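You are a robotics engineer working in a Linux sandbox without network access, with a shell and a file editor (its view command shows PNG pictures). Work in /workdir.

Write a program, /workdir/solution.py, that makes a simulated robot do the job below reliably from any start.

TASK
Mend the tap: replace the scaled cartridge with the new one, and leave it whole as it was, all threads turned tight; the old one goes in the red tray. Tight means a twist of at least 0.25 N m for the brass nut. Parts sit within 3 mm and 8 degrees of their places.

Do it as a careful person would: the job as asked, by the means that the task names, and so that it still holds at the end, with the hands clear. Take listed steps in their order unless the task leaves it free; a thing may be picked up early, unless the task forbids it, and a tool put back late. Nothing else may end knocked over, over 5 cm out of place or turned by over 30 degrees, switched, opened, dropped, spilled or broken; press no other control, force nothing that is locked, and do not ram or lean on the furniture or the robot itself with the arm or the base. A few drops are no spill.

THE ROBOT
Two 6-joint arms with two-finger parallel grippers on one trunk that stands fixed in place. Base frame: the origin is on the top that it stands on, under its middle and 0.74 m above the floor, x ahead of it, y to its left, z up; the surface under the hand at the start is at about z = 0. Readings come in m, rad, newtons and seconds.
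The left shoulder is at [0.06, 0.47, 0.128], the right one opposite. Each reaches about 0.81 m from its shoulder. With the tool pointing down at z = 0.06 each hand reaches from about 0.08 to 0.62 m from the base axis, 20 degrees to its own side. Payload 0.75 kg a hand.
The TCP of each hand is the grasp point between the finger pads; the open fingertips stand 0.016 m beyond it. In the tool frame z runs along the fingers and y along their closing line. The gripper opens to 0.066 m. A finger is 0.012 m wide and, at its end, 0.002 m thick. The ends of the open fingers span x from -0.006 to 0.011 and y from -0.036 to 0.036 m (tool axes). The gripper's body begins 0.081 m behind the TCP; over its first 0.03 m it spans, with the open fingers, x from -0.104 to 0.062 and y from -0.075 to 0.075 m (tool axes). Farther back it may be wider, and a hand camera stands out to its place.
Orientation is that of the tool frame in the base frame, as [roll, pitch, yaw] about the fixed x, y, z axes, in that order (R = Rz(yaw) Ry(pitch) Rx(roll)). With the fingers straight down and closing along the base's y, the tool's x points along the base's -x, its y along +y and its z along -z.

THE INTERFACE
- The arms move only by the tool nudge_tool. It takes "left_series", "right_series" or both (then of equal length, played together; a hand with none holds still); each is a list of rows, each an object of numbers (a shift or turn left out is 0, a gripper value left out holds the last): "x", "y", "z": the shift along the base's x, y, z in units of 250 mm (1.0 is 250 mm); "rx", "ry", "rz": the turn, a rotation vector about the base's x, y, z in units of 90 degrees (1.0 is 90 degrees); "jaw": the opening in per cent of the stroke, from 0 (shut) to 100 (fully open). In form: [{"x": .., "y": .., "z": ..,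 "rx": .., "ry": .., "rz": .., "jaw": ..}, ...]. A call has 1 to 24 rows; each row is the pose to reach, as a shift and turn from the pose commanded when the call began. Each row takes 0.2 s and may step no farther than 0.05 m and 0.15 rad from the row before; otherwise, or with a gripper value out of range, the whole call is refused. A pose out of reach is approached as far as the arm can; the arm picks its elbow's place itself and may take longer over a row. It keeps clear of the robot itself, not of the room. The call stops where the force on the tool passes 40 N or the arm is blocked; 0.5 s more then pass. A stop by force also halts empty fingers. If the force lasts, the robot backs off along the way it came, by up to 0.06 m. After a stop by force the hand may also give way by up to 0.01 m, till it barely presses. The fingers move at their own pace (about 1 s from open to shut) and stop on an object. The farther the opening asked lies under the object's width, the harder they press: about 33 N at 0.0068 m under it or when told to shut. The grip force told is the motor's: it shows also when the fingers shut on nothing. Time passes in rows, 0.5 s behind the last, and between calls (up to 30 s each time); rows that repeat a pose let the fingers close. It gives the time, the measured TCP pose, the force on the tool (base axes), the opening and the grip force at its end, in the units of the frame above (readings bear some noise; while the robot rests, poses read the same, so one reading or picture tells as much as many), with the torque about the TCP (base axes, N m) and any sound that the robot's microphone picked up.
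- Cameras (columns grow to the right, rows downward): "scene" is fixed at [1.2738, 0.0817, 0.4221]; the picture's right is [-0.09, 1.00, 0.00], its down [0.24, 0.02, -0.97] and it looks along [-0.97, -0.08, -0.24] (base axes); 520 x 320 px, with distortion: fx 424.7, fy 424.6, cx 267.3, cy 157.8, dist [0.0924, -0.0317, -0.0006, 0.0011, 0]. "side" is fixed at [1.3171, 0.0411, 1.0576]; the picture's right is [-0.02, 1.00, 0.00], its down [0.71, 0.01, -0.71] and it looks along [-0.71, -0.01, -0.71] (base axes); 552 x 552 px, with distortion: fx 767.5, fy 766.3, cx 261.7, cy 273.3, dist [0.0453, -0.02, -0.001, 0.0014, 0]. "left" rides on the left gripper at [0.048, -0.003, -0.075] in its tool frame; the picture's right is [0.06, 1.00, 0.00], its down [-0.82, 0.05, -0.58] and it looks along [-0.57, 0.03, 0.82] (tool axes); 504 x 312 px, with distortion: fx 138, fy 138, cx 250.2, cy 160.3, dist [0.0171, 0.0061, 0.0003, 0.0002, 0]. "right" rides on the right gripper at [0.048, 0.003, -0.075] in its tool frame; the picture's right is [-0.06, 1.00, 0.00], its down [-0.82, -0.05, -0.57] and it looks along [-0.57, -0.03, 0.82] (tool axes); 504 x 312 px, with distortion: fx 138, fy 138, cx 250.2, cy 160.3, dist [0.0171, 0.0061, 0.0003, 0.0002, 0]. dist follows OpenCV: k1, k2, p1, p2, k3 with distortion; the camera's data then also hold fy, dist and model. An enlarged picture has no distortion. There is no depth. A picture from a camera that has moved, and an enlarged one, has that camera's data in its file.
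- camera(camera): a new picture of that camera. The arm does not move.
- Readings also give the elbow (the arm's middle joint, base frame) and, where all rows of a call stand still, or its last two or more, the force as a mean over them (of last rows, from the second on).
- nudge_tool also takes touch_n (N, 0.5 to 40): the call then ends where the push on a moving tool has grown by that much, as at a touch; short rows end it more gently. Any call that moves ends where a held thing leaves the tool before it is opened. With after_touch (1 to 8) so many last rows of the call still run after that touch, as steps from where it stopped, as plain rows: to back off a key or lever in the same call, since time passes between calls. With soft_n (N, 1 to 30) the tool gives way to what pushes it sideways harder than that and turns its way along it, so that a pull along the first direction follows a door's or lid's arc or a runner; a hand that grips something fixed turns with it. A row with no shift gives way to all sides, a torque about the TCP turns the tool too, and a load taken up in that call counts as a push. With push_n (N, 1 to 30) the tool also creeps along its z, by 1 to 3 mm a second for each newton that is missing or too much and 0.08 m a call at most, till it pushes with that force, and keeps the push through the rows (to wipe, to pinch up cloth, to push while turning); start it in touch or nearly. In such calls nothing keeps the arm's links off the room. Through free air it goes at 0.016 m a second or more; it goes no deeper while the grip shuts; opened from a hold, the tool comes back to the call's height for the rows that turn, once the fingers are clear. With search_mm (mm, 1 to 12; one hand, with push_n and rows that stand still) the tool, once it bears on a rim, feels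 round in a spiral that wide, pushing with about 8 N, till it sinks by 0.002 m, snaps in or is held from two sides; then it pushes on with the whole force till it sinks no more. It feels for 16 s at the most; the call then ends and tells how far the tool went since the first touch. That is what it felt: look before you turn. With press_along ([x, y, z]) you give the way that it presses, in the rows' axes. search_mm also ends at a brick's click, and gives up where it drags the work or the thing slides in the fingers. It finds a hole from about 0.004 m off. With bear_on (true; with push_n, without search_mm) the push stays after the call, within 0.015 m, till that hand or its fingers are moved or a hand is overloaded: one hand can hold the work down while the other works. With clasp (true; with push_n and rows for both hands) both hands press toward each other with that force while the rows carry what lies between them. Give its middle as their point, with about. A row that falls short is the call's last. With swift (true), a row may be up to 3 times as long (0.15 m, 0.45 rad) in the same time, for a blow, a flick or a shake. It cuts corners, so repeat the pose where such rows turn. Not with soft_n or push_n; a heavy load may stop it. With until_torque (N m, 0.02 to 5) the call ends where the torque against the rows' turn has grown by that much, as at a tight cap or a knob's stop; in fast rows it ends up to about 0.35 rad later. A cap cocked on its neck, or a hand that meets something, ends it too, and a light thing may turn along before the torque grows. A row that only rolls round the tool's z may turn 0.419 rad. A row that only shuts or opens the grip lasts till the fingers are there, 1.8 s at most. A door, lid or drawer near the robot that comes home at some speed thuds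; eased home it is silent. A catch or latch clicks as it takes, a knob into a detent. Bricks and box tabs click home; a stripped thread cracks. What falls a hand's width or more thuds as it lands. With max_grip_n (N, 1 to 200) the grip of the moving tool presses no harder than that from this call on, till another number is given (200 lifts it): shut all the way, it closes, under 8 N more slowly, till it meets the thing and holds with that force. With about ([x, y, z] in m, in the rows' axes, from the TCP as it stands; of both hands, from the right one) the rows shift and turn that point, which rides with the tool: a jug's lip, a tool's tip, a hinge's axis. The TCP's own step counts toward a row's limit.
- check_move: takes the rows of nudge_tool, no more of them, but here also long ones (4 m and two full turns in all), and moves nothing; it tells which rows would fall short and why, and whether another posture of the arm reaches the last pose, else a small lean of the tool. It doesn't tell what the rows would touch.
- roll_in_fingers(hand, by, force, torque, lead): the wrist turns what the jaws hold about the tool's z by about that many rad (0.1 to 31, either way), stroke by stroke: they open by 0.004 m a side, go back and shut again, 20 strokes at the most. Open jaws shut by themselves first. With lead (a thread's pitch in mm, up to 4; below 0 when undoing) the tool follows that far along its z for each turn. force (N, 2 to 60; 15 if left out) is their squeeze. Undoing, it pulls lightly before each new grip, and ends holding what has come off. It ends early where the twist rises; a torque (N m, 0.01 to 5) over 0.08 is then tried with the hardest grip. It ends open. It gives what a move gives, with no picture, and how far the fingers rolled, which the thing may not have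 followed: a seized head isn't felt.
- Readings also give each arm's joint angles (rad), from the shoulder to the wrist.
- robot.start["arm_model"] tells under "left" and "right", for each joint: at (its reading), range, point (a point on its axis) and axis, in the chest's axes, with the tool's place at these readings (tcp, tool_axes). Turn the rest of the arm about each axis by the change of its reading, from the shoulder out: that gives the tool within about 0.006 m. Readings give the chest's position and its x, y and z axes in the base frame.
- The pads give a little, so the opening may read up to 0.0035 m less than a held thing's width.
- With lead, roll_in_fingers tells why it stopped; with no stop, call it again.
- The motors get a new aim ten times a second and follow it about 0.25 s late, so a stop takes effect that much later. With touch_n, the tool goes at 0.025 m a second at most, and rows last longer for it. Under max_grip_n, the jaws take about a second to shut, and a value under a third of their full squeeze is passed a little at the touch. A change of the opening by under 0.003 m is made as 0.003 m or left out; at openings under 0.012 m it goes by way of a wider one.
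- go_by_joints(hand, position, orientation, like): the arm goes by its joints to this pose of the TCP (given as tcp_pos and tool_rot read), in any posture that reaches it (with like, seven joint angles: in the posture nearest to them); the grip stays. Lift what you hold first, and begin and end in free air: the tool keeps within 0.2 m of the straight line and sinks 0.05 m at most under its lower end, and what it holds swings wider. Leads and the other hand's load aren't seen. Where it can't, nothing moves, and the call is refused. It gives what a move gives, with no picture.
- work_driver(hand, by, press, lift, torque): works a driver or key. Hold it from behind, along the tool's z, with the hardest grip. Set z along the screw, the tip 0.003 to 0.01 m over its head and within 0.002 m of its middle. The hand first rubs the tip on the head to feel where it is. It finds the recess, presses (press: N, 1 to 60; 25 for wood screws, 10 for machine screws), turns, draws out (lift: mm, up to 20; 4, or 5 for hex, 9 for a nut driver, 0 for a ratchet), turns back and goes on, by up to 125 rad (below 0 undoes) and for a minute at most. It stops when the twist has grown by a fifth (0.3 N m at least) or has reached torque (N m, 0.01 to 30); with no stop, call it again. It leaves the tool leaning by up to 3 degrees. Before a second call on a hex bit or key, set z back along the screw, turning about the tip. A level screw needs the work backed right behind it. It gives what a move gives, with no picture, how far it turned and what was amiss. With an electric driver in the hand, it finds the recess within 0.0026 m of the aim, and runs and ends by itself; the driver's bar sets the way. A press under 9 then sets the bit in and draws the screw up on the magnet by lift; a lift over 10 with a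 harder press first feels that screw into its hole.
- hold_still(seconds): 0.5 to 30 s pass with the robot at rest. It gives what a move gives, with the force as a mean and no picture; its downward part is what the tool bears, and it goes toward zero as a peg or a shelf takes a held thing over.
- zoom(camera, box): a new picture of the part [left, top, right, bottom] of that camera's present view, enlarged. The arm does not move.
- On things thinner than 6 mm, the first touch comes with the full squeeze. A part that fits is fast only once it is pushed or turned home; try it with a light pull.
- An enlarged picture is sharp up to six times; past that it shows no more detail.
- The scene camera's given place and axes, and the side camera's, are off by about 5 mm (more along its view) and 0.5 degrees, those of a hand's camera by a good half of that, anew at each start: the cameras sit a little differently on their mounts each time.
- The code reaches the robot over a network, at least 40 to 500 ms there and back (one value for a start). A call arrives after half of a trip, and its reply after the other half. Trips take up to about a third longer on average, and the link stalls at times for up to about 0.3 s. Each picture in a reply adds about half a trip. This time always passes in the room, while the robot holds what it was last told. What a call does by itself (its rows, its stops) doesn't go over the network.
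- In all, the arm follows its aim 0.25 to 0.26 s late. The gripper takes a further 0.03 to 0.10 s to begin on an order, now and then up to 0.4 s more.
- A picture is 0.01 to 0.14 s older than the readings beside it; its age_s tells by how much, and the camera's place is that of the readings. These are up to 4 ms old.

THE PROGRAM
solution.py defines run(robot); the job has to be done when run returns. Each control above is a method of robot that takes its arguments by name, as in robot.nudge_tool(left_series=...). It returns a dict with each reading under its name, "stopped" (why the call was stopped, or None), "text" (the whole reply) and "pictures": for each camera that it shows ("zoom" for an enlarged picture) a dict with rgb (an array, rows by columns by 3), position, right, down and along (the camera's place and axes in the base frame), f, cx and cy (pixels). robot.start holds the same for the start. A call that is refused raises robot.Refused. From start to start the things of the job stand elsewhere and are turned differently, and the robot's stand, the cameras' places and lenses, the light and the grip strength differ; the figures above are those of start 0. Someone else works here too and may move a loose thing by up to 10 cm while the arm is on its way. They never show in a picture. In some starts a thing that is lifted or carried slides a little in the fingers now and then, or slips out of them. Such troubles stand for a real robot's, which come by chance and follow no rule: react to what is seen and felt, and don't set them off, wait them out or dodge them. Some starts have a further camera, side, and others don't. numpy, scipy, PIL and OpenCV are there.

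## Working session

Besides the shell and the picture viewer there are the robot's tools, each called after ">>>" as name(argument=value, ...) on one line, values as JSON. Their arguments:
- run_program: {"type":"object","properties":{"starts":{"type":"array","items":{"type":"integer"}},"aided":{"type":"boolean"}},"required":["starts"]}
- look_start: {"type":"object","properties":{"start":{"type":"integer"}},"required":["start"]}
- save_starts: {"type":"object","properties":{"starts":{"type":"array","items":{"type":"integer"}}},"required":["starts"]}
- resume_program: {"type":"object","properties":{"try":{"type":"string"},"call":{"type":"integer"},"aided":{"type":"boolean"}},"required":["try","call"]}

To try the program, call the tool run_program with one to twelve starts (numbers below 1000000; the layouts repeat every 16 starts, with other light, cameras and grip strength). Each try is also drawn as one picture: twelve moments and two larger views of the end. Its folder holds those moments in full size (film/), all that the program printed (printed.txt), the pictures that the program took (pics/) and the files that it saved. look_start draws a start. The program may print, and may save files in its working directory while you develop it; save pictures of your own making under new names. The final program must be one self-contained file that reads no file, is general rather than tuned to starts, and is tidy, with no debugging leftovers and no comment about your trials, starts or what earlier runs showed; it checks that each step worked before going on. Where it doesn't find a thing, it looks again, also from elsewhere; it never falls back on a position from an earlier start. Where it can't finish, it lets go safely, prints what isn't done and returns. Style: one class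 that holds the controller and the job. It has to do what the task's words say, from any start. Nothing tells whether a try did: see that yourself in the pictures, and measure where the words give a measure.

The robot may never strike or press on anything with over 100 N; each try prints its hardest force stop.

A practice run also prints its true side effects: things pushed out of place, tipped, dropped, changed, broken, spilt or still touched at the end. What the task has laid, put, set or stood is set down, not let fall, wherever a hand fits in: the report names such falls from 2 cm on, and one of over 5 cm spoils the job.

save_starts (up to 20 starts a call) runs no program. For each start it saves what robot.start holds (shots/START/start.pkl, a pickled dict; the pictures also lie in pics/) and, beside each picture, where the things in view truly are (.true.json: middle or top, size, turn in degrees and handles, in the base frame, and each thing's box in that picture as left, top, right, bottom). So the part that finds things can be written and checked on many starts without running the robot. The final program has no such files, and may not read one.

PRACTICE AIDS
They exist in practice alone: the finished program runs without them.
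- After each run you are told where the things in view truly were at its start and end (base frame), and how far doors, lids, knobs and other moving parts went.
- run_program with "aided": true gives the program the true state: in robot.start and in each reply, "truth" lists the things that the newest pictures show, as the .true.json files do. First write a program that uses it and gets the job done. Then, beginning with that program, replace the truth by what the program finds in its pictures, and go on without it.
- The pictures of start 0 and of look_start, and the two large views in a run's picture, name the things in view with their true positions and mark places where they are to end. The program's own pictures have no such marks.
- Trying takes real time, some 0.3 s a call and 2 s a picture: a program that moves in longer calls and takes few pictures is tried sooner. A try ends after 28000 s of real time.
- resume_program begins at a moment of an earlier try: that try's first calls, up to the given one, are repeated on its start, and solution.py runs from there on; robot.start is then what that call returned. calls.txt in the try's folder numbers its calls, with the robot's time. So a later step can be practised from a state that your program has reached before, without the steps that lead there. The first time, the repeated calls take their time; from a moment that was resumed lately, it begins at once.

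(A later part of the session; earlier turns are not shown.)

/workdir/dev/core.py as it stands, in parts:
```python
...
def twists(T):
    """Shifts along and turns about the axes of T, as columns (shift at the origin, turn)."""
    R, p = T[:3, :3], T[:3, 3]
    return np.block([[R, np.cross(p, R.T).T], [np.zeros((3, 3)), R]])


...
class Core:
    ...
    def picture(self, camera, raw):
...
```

View /workdir/v/a1.png

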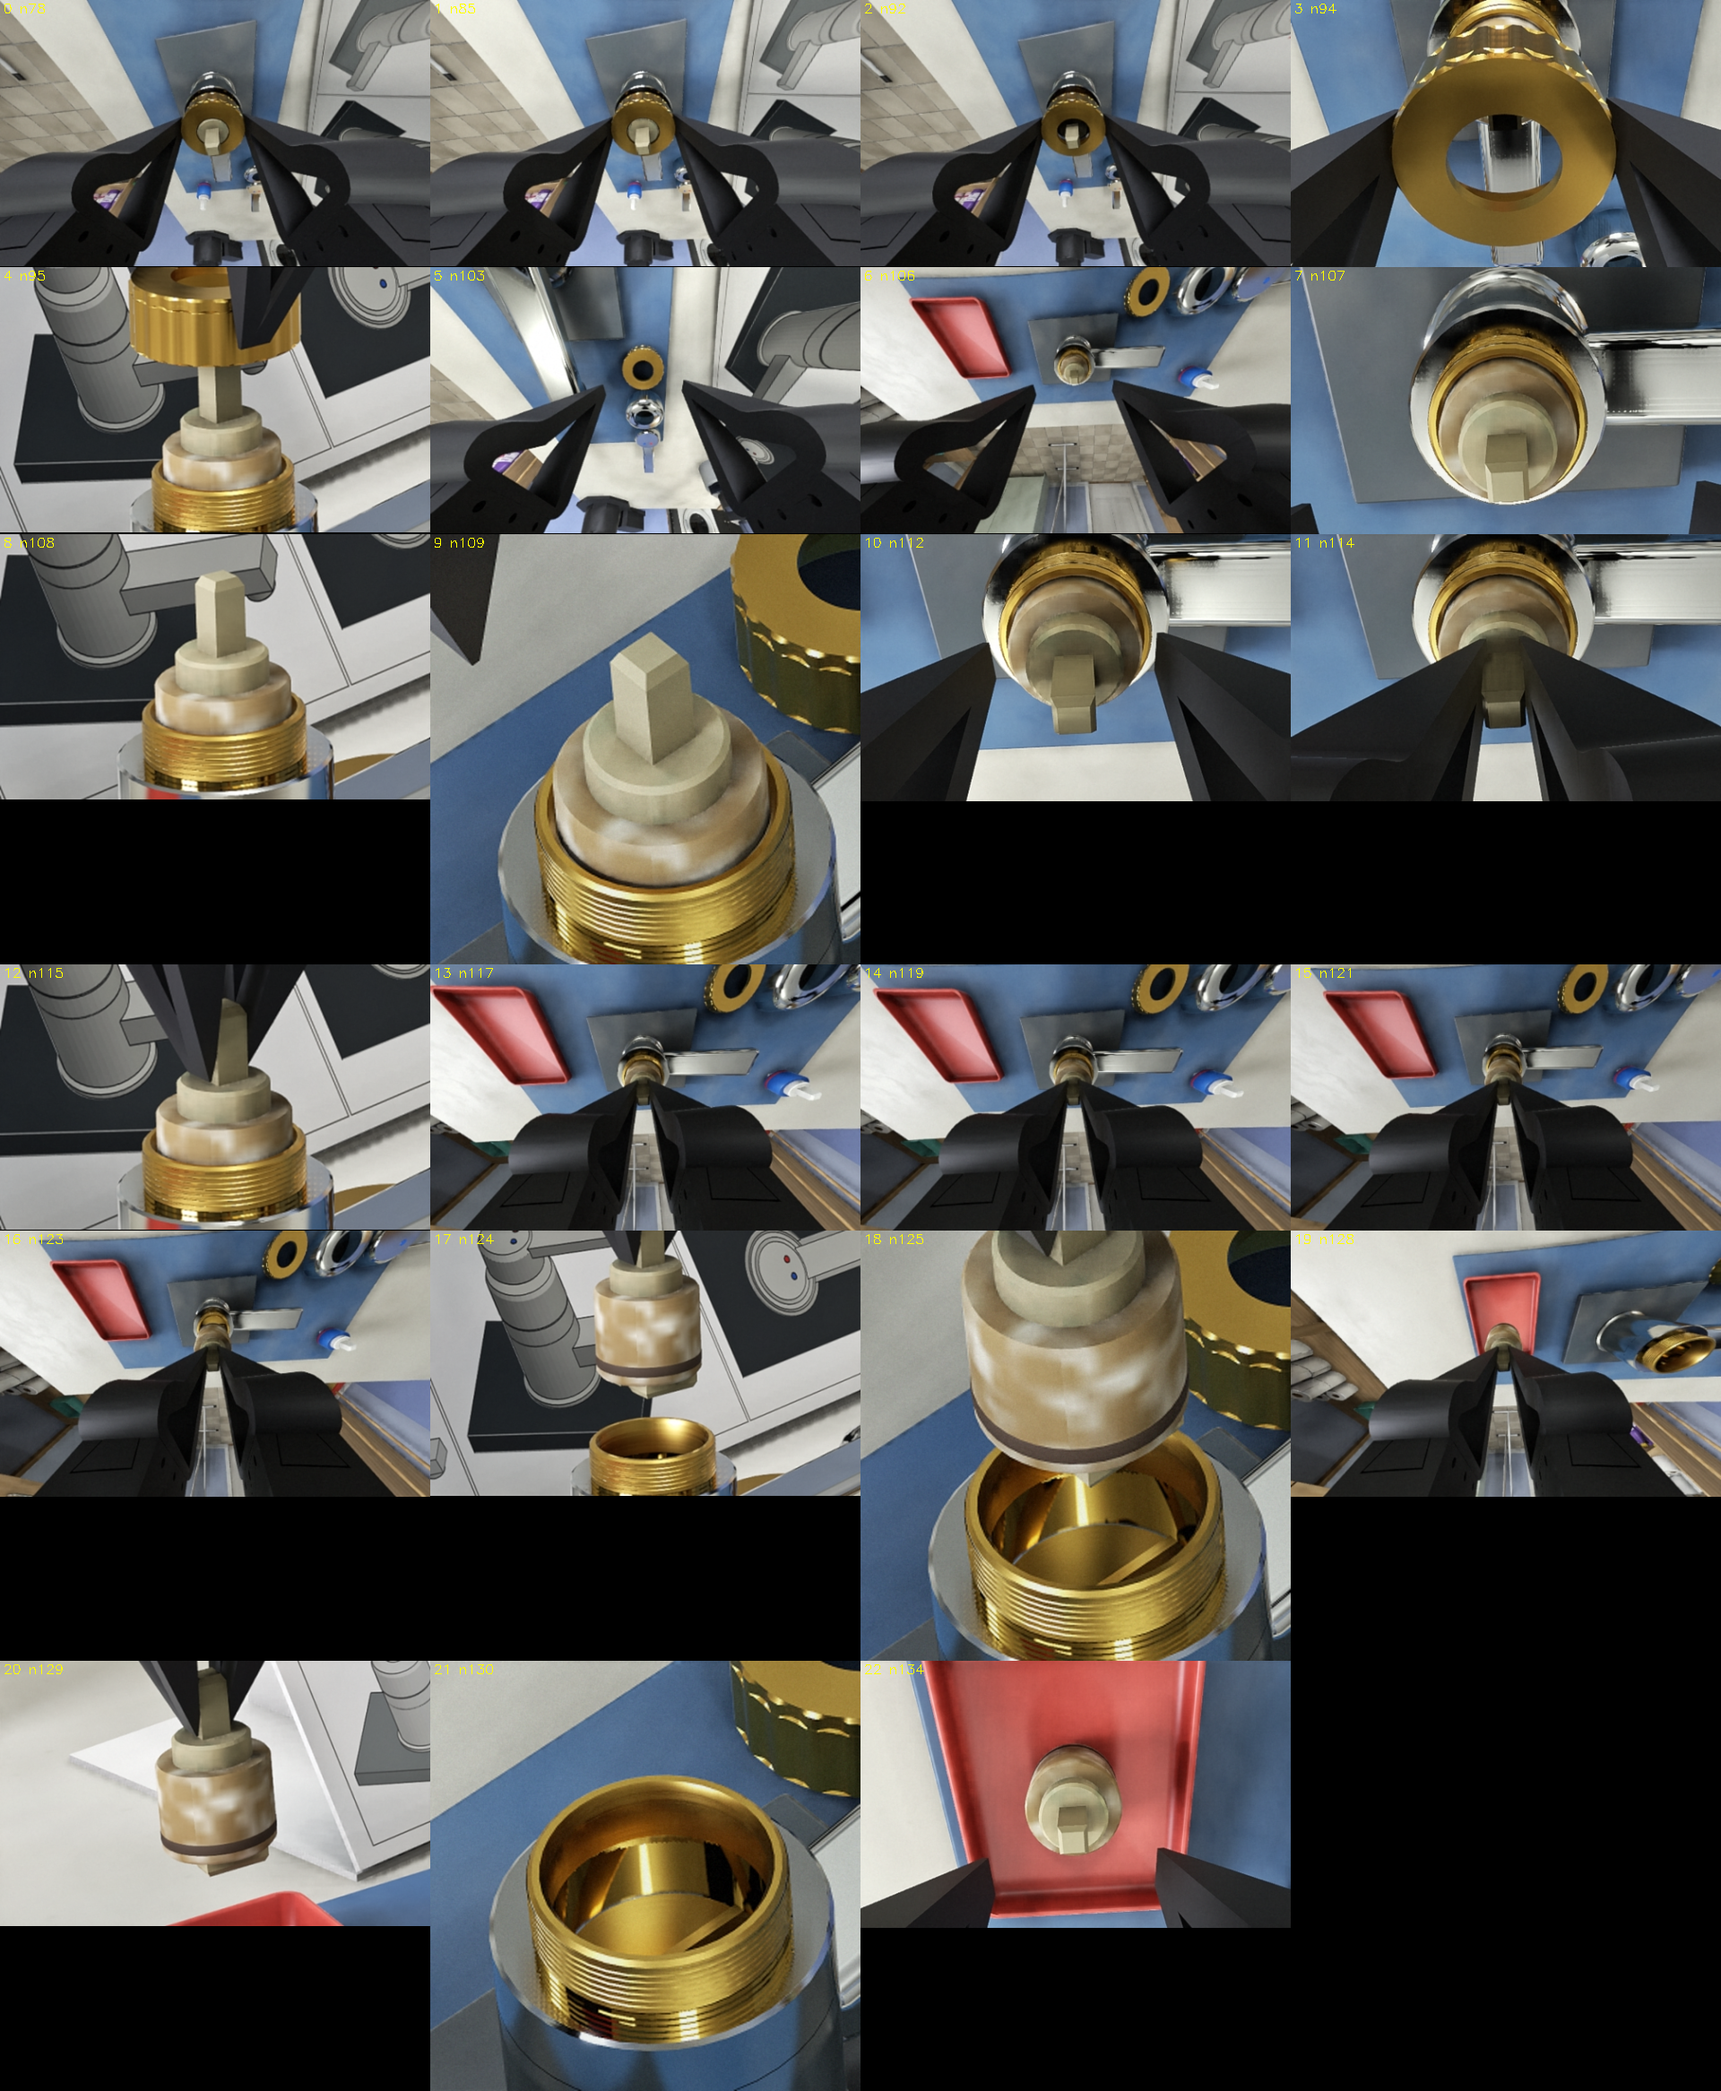

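View /workdir/v/a2.png

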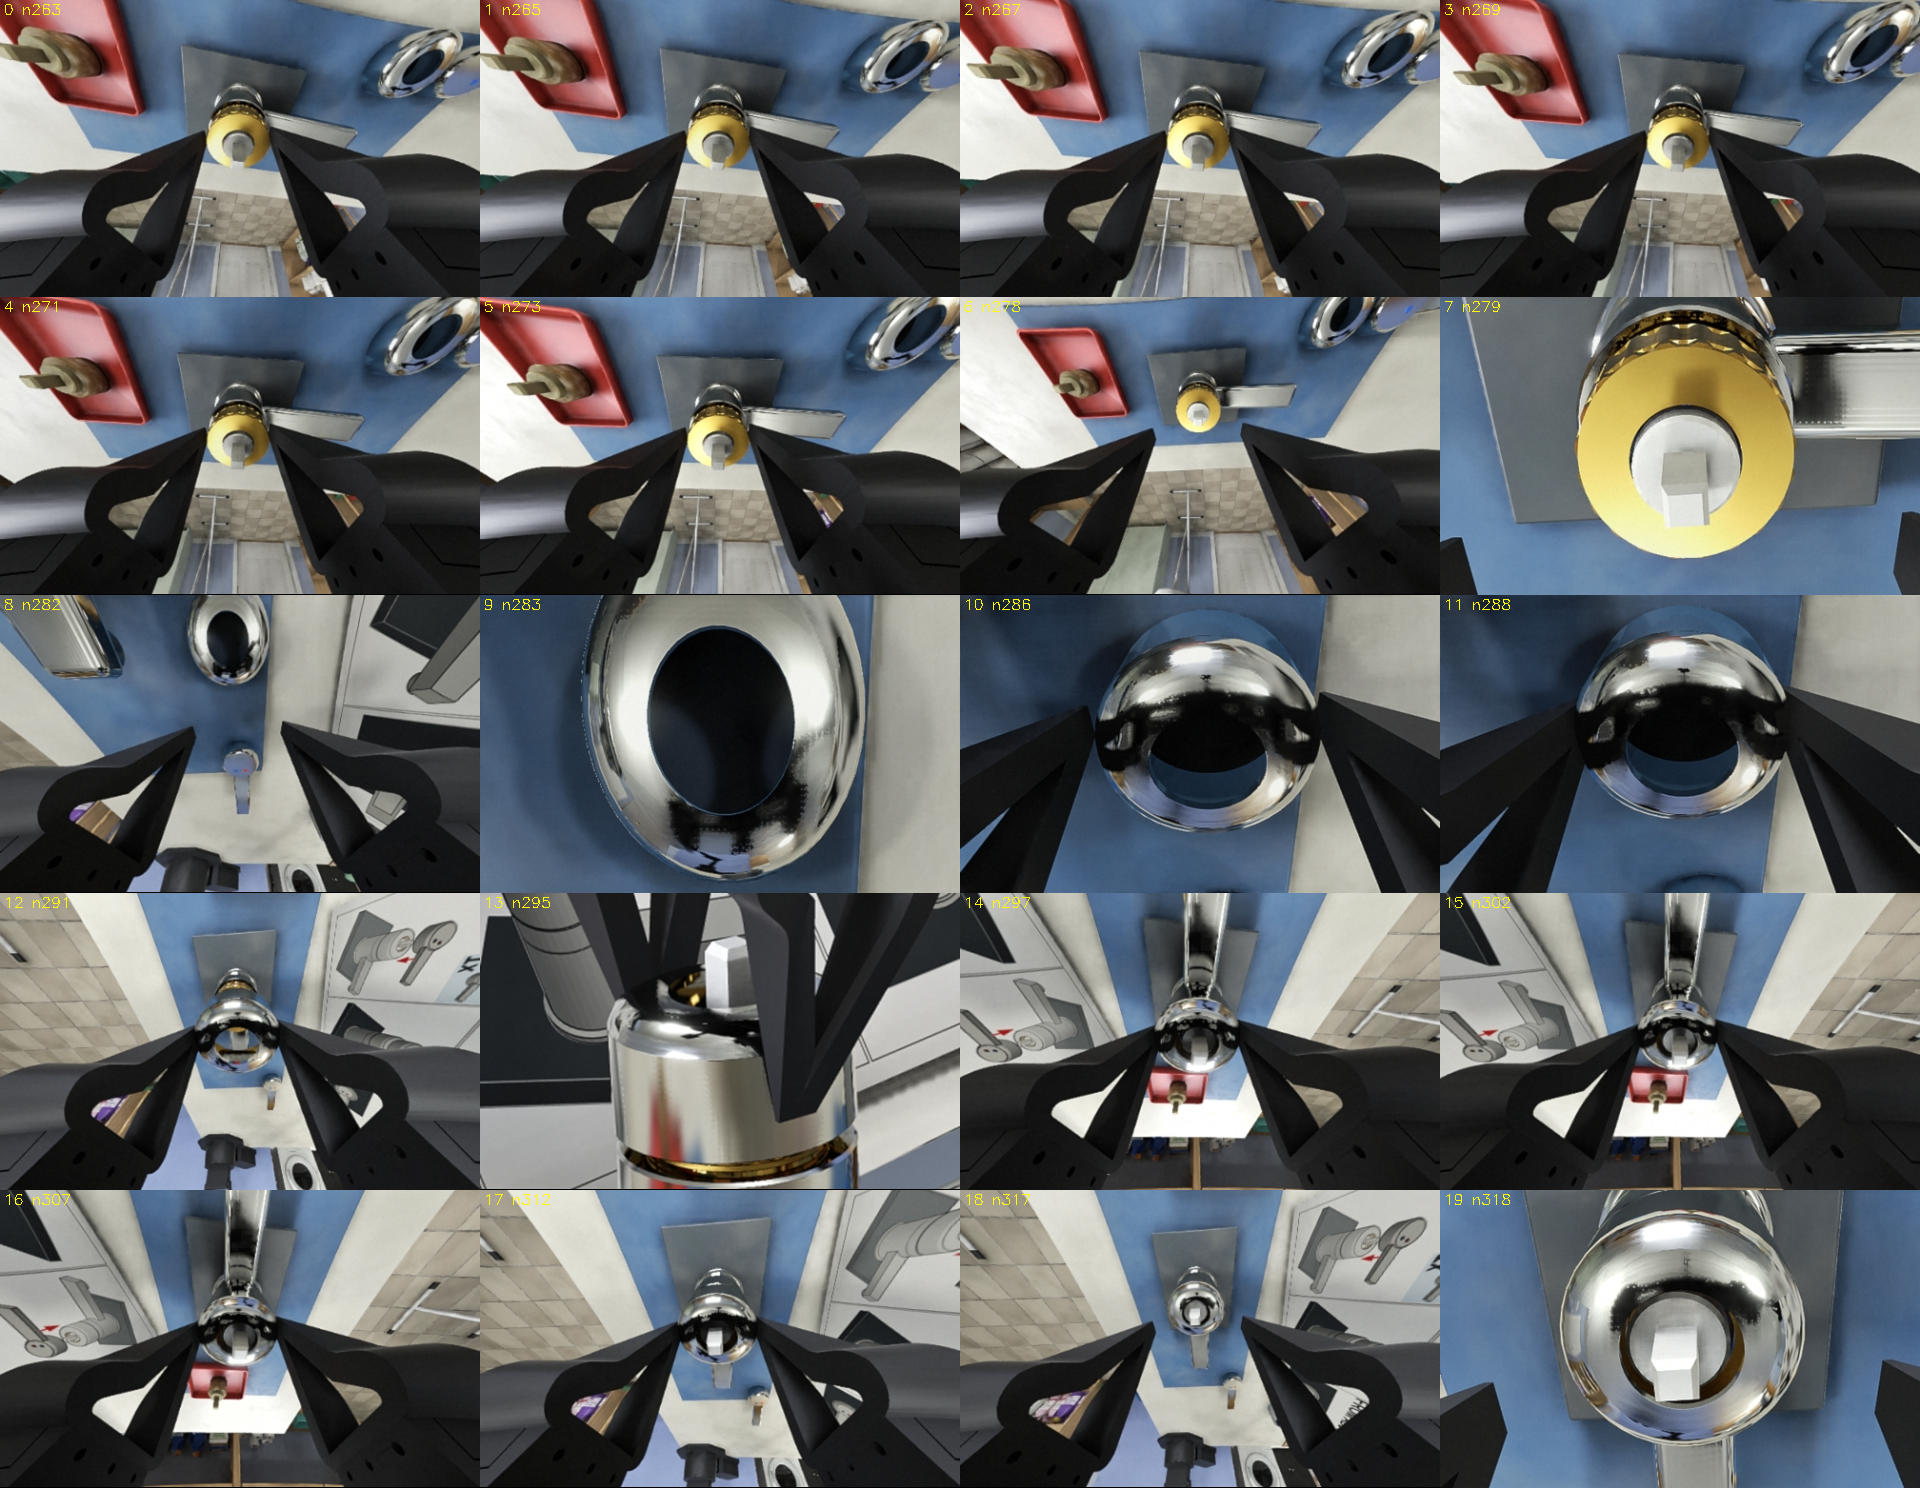

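```bash
cd /workdir && python3 -c "
import json,glob,pickle,cv2,numpy as np
ims=[]
for s in (9,15,25,31):
    for f in sorted(glob.glob(f'shots/{s}/pics/*side*.true.json')):
        for t in json.load(open(f))['things']:
            if t['name']=='new cartridge': print(s,t)
    ims.append(cv2.imread(f'shots/{s}/pics/000_side.png'))
ims=[cv2.resize(i,(480,480)) for i in ims]
a=np.hstack(ims)
b=np.hstack([cv2.resize(cv2.imread(f'shots/{s}/pics/000_left.png'),(480,297)) for s in (9,15,5,6)])
c=np.hstack([cv2.resize(cv2.imread(f'shots/{s}/pics/000_scene.png'),(480,297)) for s in (9,15,5,6)])
cv2.imwrite('v/a.png',np.vstack([a,b,c]))
d=pickle.load(open('shots/0/start.pkl','rb')); print(d['arm_model']['right']); print(d['arm_model']['left'])
"
```

```text
9 {'name': 'new cartridge', 'centre': [0.491, 0.108, 0.017], 'size': [0.035, 0.035, 0.062], 'yaw': 127.0, 'tilt': 90, 'foot_top_z': [-0.003, 0.038], 'box': [263, 333, 295, 360]}
15 {'name': 'new cartridge', 'centre': [0.448, 0.154, 0.017], 'size': [0.035, 0.035, 0.062], 'yaw': -68.0, 'tilt': 90, 'foot_top_z': [-0.003, 0.038], 'box': [275, 275, 303, 305]}
25 {'name': 'new cartridge', 'centre': [0.491, 0.108, 0.017], 'size': [0.035, 0.035, 0.062], 'yaw': 127.0, 'tilt': 90, 'foot_top_z': [-0.003, 0.038], 'box': [297, 303, 332, 328]}
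31 {'name': 'new cartridge', 'centre': [0.448, 0.154, 0.017], 'size': [0.035, 0.035, 0.062], 'yaw': -68.0, 'tilt': 90, 'foot_top_z': [-0.003, 0.038], 'box': [312, 299, 339, 328]}
{'at': [1.03899, 0.15725, 0.0, 1.09607, -0.0007, 1.89857, 1.03742], 'range': [[-3.05433, 3.05433], [-1.81514, 1.22173], [0.0, 0.0], [0.03491, 3.10669], [-3.05433, 3.05433], [-1.8326, 2.19911], [-3.05433, 3.05433]], 'point': [[0.06, -0.47, -0.048], [0.06, -0.47, 0.0], [0.06, -0.47, 0.0], [0.1137, -0.3788, 0.287], [0.21, -0.2151, 0.3494], [0.2582, -0.1332, 0.3807], [0.2577, -0.1341, 0.2759]], 'axis': [[0.0, 0.0, 1.0], [-0.8619, 0.5071, 0.0], [0.0, 0.0, 0.0], [-0.8619, 0.5071, 0.0], [0.4818, 0.8188, 0.3122], [-0.8618, 0.5073, -0.0007], [-0.0046, -0.0092, -0.9999]], 'slides': [False, False, False, False, False, False, False], 'tcp': [0.2573, -0.135, 0.1809], 'tool_axes': [[-1.0, -0.0004, 0.0038], [-0.0004, 1.0, -0.0092], [-0.0038, -0.0092, -1.0]]}
{'at': [1.06483, 0.52238, 0.0, 0.52691, 0.00105, 2.10504, 1.06291], 'range': [[-3.05433, 3.05433], [-1.81514, 1.22173], [0.0, 0.0], [0.03491, 3.10669], [-3.05433, 3.05433], [-1.8326, 2.19911], [-3.05433, 3.05433]], 'point': [[0.06, 0.47, -0.048], [0.06, 0.47, 0.0], [0.06, 0.47, 0.0], [0.1575, 0.2939, 0.2303], [0.2416, 0.1422, 0.3299], [0.2836, 0.0664, 0.3798], [0.2829, 0.0675, 0.275]], 'axis': [[0.0, 0.0, -1.0], [0.8747, 0.4846, 0.0], [0.0, 0.0, 0.0], [0.8747, 0.4846, 0.0], [-0.4202, 0.7585, -0.4981], [0.875, 0.4842, -0.0008], [0.007, -0.0108, 0.9999]], 'slides': [False, False, False, False, False, False, False], 'tcp': [0.2823, 0.0685, 0.18], 'tool_axes': [[-1.0, 0.0017, 0.0062], [0.0018, 0.9999, 0.0108], [-0.0062, 0.0108, -0.9999]]}
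```

View /workdir/v/a.png

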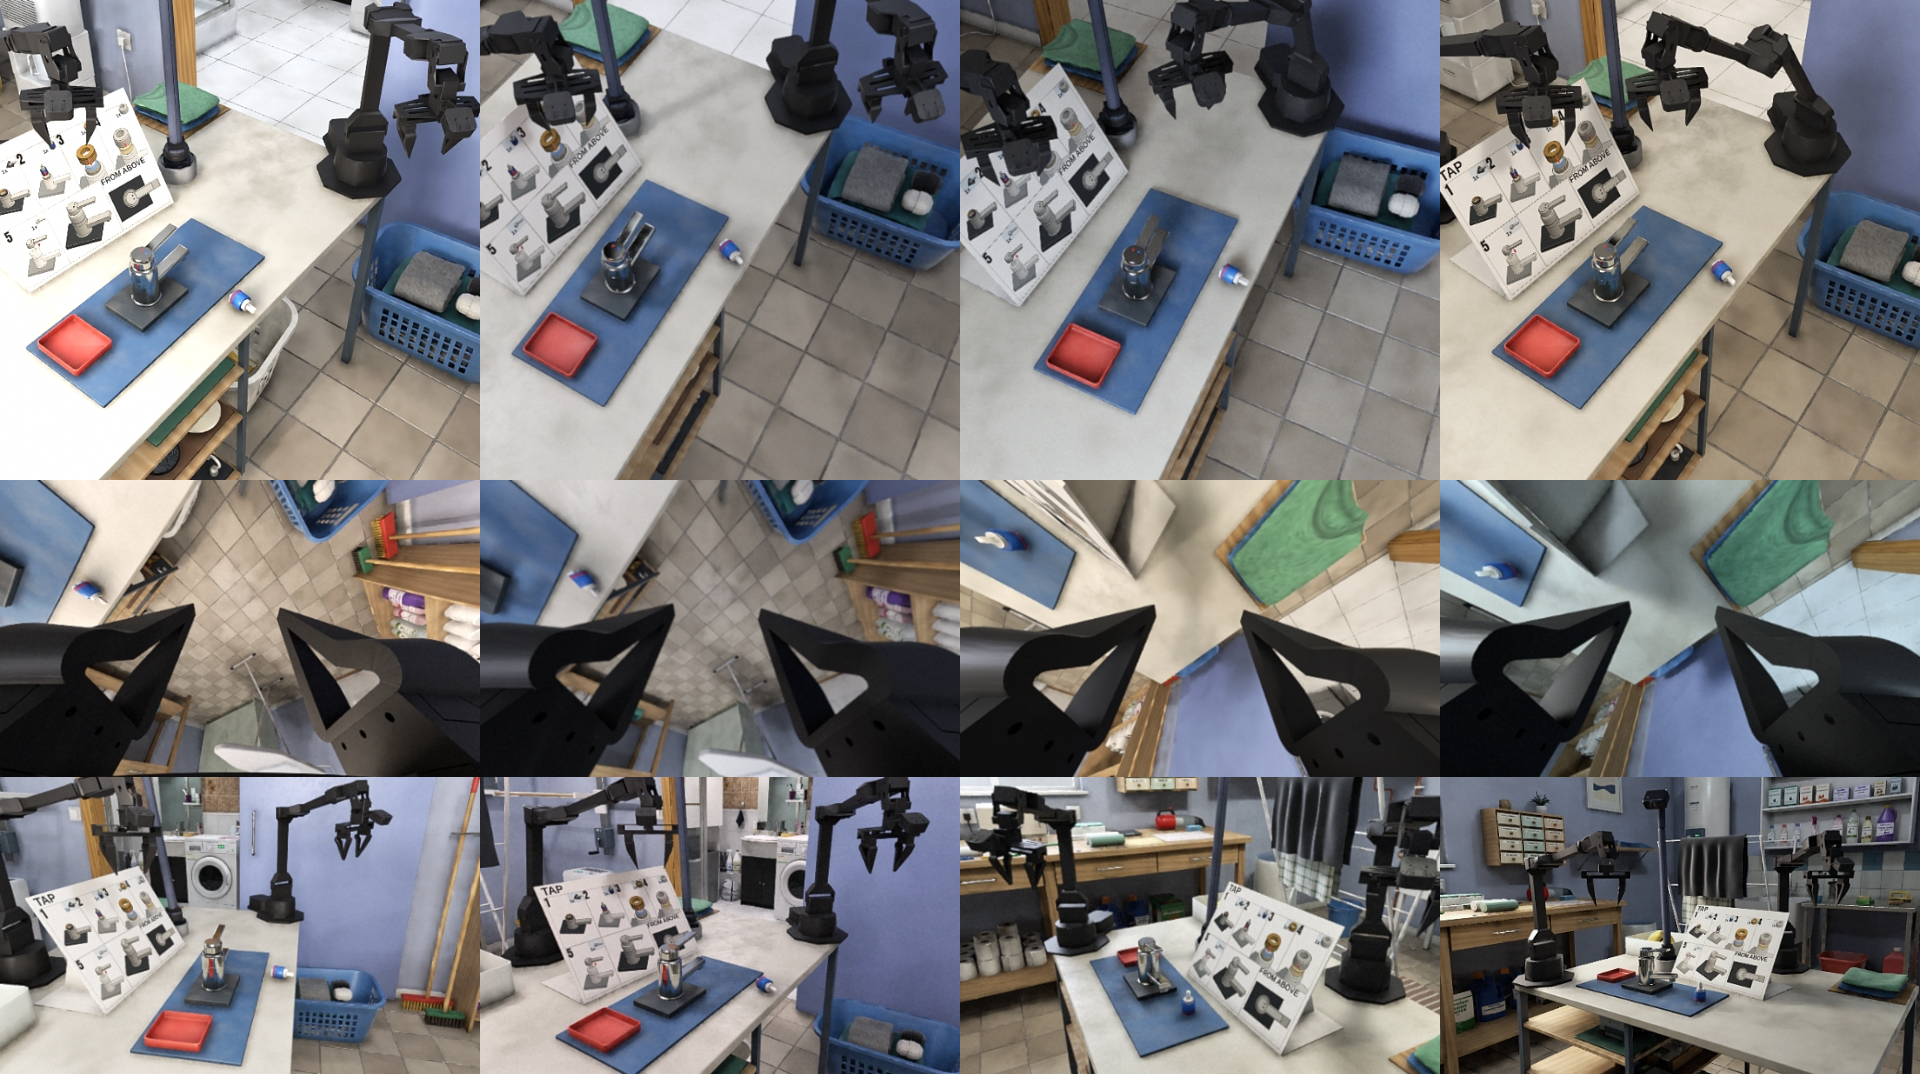

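```bash
mkdir -p /workdir/src && cd /workdir/src && cat > 1_head.py <<'EOF'
"""Mend the tap: lever, dome and nut off, scaled cartridge to the tray, new one in, all back on."""
from collections import namedtuple

import cv2
import numpy as np
from scipy.ndimage import gaussian_filter1d
from scipy.spatial.transform import Rotation

UP = np.array([0.0, 0.0, 1.0])
TURN = 2 * np.pi

# ---- The things of the job (m). The tap's frame is on its axis, with x along the spout. ----

# Length, width, foot, top, edge radius, step between the points at which an edge is measured.
BOXES = {"mat": (0.5, 0.22, 0.0, 0.008, 0.001, 0.008),
         "plate": (0.14, 0.11, 0.008, 0.024, 0.0015, 0.004),
         "tray": (0.095, 0.1155, 0.008, 0.028, 0.0015, 0.005)}
MAT_TOP, TRAY_FLOOR, PLATE_TOP, NECK_TOP, STEM_TOP = 0.008, 0.012, 0.024, 0.1, 0.136
THREAD_START, THREAD_TURNS = 0.096, 2.6
LEAFLET_TOP = 0.265

# A solid is a box with rounded upright edges: middle x, half x, half y, radius, foot, top.
TAP_SOLIDS = [(0, 0.07, 0.055, 0, 0, PLATE_TOP), (0, 0, 0, 0.029, 0, NECK_TOP), (0.063, 0.063, 0.018, 0, 0, 0.09)]
TRAY_SOLIDS = [(0, 0.0475, 0.058, 0, 0, 0.028)]

# A part's frame is at the middle of its foot. grip: where the pads take it; width: what the jaws
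# then read; seat: its height on the tap; entry: what it must clear there; period: its symmetry.
Part = namedtuple("Part", "radius height grip width seat entry period solids")
CARTRIDGE = Part(0.0175, 0.062, 0.0545, 0.0077, 0.074, NECK_TOP, TURN / 4,
                 [(0, 0, 0, 0.0175, 0, 0.042), (0, 0, 0, 0.0065, 0, 0.062)])
PARTS = {"lever": Part(0.023, 0.035, 0.013, 0.0453, 0.122, STEM_TOP, TURN,
                       [(0, 0, 0, 0.023, 0, 0.025), (0.0575, 0.0375, 0.011, 0, 0.012, 0.035)]),
         "dome": Part(0.028, 0.032, 0.016, 0.0552, 0.088, STEM_TOP, 0, [(0, 0, 0, 0.028, 0, 0.032)]),
         "nut": Part(0.025, 0.02, 0.0115, 0.0487, 0.092, STEM_TOP, 0, [(0, 0, 0, 0.025, 0, 0.02)]),
         "old cartridge": CARTRIDGE, "new cartridge": CARTRIDGE}

# ---- The robot ----

JAW, PAD, WRIST, UPPER_ARM, FOREARM = 0.066, 0.008, 0.2, 0.306, 0.3
ROLL_LIMIT = 2.85
STIFFNESS = np.array([43, 265, 227, 10, 37, 10.0])
# How far the command leads each joint (rad) while it goes back and while it goes on.
SLACK = np.array([[-2.4, 0, -13, -2, -3, -4.5], [1.5, -3, 0.5, 2, 4, 4]]) / 1000
SLACK_PER_M = np.array([[0, -94, 0, 0, 0, 0], [0] * 6]) / 1000

# The state of the Kalman filter, as spreads at the start: joint offsets, errors of the cameras'
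# mounts, places (x, y, yaw) of the boxes, and what is left over in a single picture.
SPREADS = {"left": [0.03, 0.02, 0.03, 0.06, 0.05, 0.02], "right": [0.03, 0.02, 0.03, 0.06, 0.05, 0.02],
           "left eye": [0.002] * 3 + [0.005] * 3, "right eye": [0.002] * 3 + [0.005] * 3,
           "scene": [0.005, 0.005, 0.01] + [0.008] * 3, "side": [0.005, 0.005, 0.01] + [0.008] * 3,
           "mat": [0.02, 0.02, 0.05], "plate": [0.02, 0.02, 0.05], "tray": [0.02, 0.02, 0.05],
           "jitter": [0.0004] * 3 + [0.001] * 3}
ENDS = np.cumsum([len(spread) for spread in SPREADS.values()])
AT = {name: slice(end - len(spread), end) for (name, spread), end in zip(SPREADS.items(), ENDS)}
STATES = ENDS[-1]


class Retry(Exception):
    """A step went amiss and may be begun again."""


class GiveUp(Exception):
    """The job can't be finished."""


# ---- Geometry. Poses are 4 x 4 matrices; most helpers also take stacks of them. ----

def length(v):
    return np.linalg.norm(v, axis=-1)


def unit(v):
    return v / np.maximum(length(v), 1e-12)[..., None]


def dot(a, b):
    return (a * b).sum(-1)


def vector(*parts):
    return np.stack(np.broadcast_arrays(*parts), -1).astype(float)


def rot(v):
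    v = np.asarray(v, float)
    if v.ndim == 1:
        return cv2.Rodrigues(v)[0]
    return Rotation.from_rotvec(v.reshape(-1, 3)).as_matrix().reshape(v.shape + (3,))


def pose(R=np.eye(3), p=(0, 0, 0)):
    T = np.zeros(np.broadcast_shapes(R.shape[:-2], np.shape(p)[:-1]) + (4, 4))
    T[..., :3, :3], T[..., :3, 3], T[..., 3, 3] = R, p, 1
    return T


def inv(T):
    R = np.swapaxes(T[..., :3, :3], -1, -2)
    return pose(R, -dot(R, T[..., None, :3, 3]))


def put(T, P):
    P = np.asarray(P, float)
    return P @ np.swapaxes(T[..., :3, :3], -1, -2) + (T[..., :3, 3] if P.ndim == 1 else T[..., None, :3, 3])


def flat(x, y, yaw, z=0.0):
    return pose(rot(vector(0, 0, yaw)), vector(x, y, z))


def yaw_of(T):
    return np.arctan2(T[..., 1, 0], T[..., 0, 0])


def nudged(T, x):
    """T shifted by x[:3] and turned about its own origin by x[3:], both in the base's axes."""
    return pose(rot(x[..., 3:]) @ T[..., :3, :3], T[..., :3, 3] + x[..., :3])


def lifted(T, by):
    return pose(p=vector(0, 0, by)) @ T


def gap(A, B):
    """The nudge that takes A to B."""
    return np.r_[B[:3, 3] - A[:3, 3], Rotation.from_matrix(B[:3, :3] @ A[:3, :3].T).as_rotvec()]


def down(p, heading, lean=0.0):
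    """The tool with its pads' middle at p, its fingers down and leaning toward the heading."""
    R = rot(vector(0, 0, heading)) @ rot(vector(0, -lean, 0)) @ np.diag([-1.0, 1.0, -1.0])
    return pose(R, p - PAD * R[..., 2])


def rigid(axes, p):
    u, _, vt = np.linalg.svd(np.array(axes, float).T)
    return pose(u @ vt, p)


def twists(T):
    """Shifts along and turns about the axes of T, as columns (shift at the origin, turn)."""
    R, p = T[:3, :3], T[:3, 3]
    return np.block([[R, np.cross(p, R.T).T], [np.zeros((3, 3)), R]])


def around(n):
    return np.arange(n) * TURN / n


def grid(*axes):
    return np.stack(np.meshgrid(*axes, indexing="ij"), -1).reshape(-1, len(axes)).astype(float)


def circle(r, z, n=24):
    return vector(r * np.cos(around(n)), r * np.sin(around(n)), z)


def outline(solid):
    """Points on the rims of a solid."""
    x, half_x, half_y, r, foot, top = solid
    if r:
        return np.vstack([circle(r, foot, 16), circle(r, top, 16)])
    return grid(np.linspace(x - half_x, x + half_x, 6), [-half_y, half_y], [foot, top])


def distance(solid, P):
    """How far the points are outside a solid."""
    x, half_x, half_y, r, foot, top = solid
    a, b = np.abs(P[..., 0] - x) - half_x, np.abs(P[..., 1]) - half_y
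    side = np.hypot(a.clip(0), b.clip(0)) + np.maximum(a, b).clip(None, 0) - r
    end = np.maximum(foot - P[..., 2], P[..., 2] - top)
    return np.hypot(side.clip(0), end.clip(0)) + np.maximum(side, end).clip(None, 0)


def hand_points(opening):
    """Points on the outside of the fingers, the gripper's body and the wrist, in the tool frame."""
    fingers = [grid([-wide, wide], [side * opening / 2, side * (opening / 2 + thick)], [z]) for side in (-1, 1)
               for z, wide, thick in ((0.016, 0.007, 0.003), (0, 0.011, 0.008), (-0.02, 0.015, 0.014),
                                      (-0.04, 0.02, 0.025), (-0.06, 0.025, 0.04))]
    body = grid(np.linspace(-0.104, 0.062, 7), np.linspace(-0.075, 0.075, 7), [-0.081])
    return np.vstack(fingers + [body, grid([-0.06, 0.1], [-0.04, 0.04], [-0.12]), circle(0.05, -WRIST, 8)])
EOF
python3 - <<'EOF'
import pickle,numpy as np,cv2,glob
# look at the gripper shape from the side (scene camera, start 9/15) to check the -x extent
ims=[]
for s,box in ((9,(350,0,440,100)),(15,(340,0,440,110)),(5,(0,20,100,130))):
    d=pickle.load(open(f'/workdir/shots/{s}/start.pkl','rb')); im=np.asarray(d['pictures']['scene']['rgb'])
    H,W=im.shape[:2]; k=W/480
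    c=im[int(box[1]*k):int(box[3]*k),int(box[0]*k):int(box[2]*k)]
    c=(255*(c/255.)**.6).astype(np.uint8)
    ims.append(cv2.resize(c,(500,550),interpolation=cv2.INTER_CUBIC))
cv2.imwrite('/workdir/v/a.png',np.hstack(ims)[:,:,::-1])
EOF
```

```text
(no output)
```

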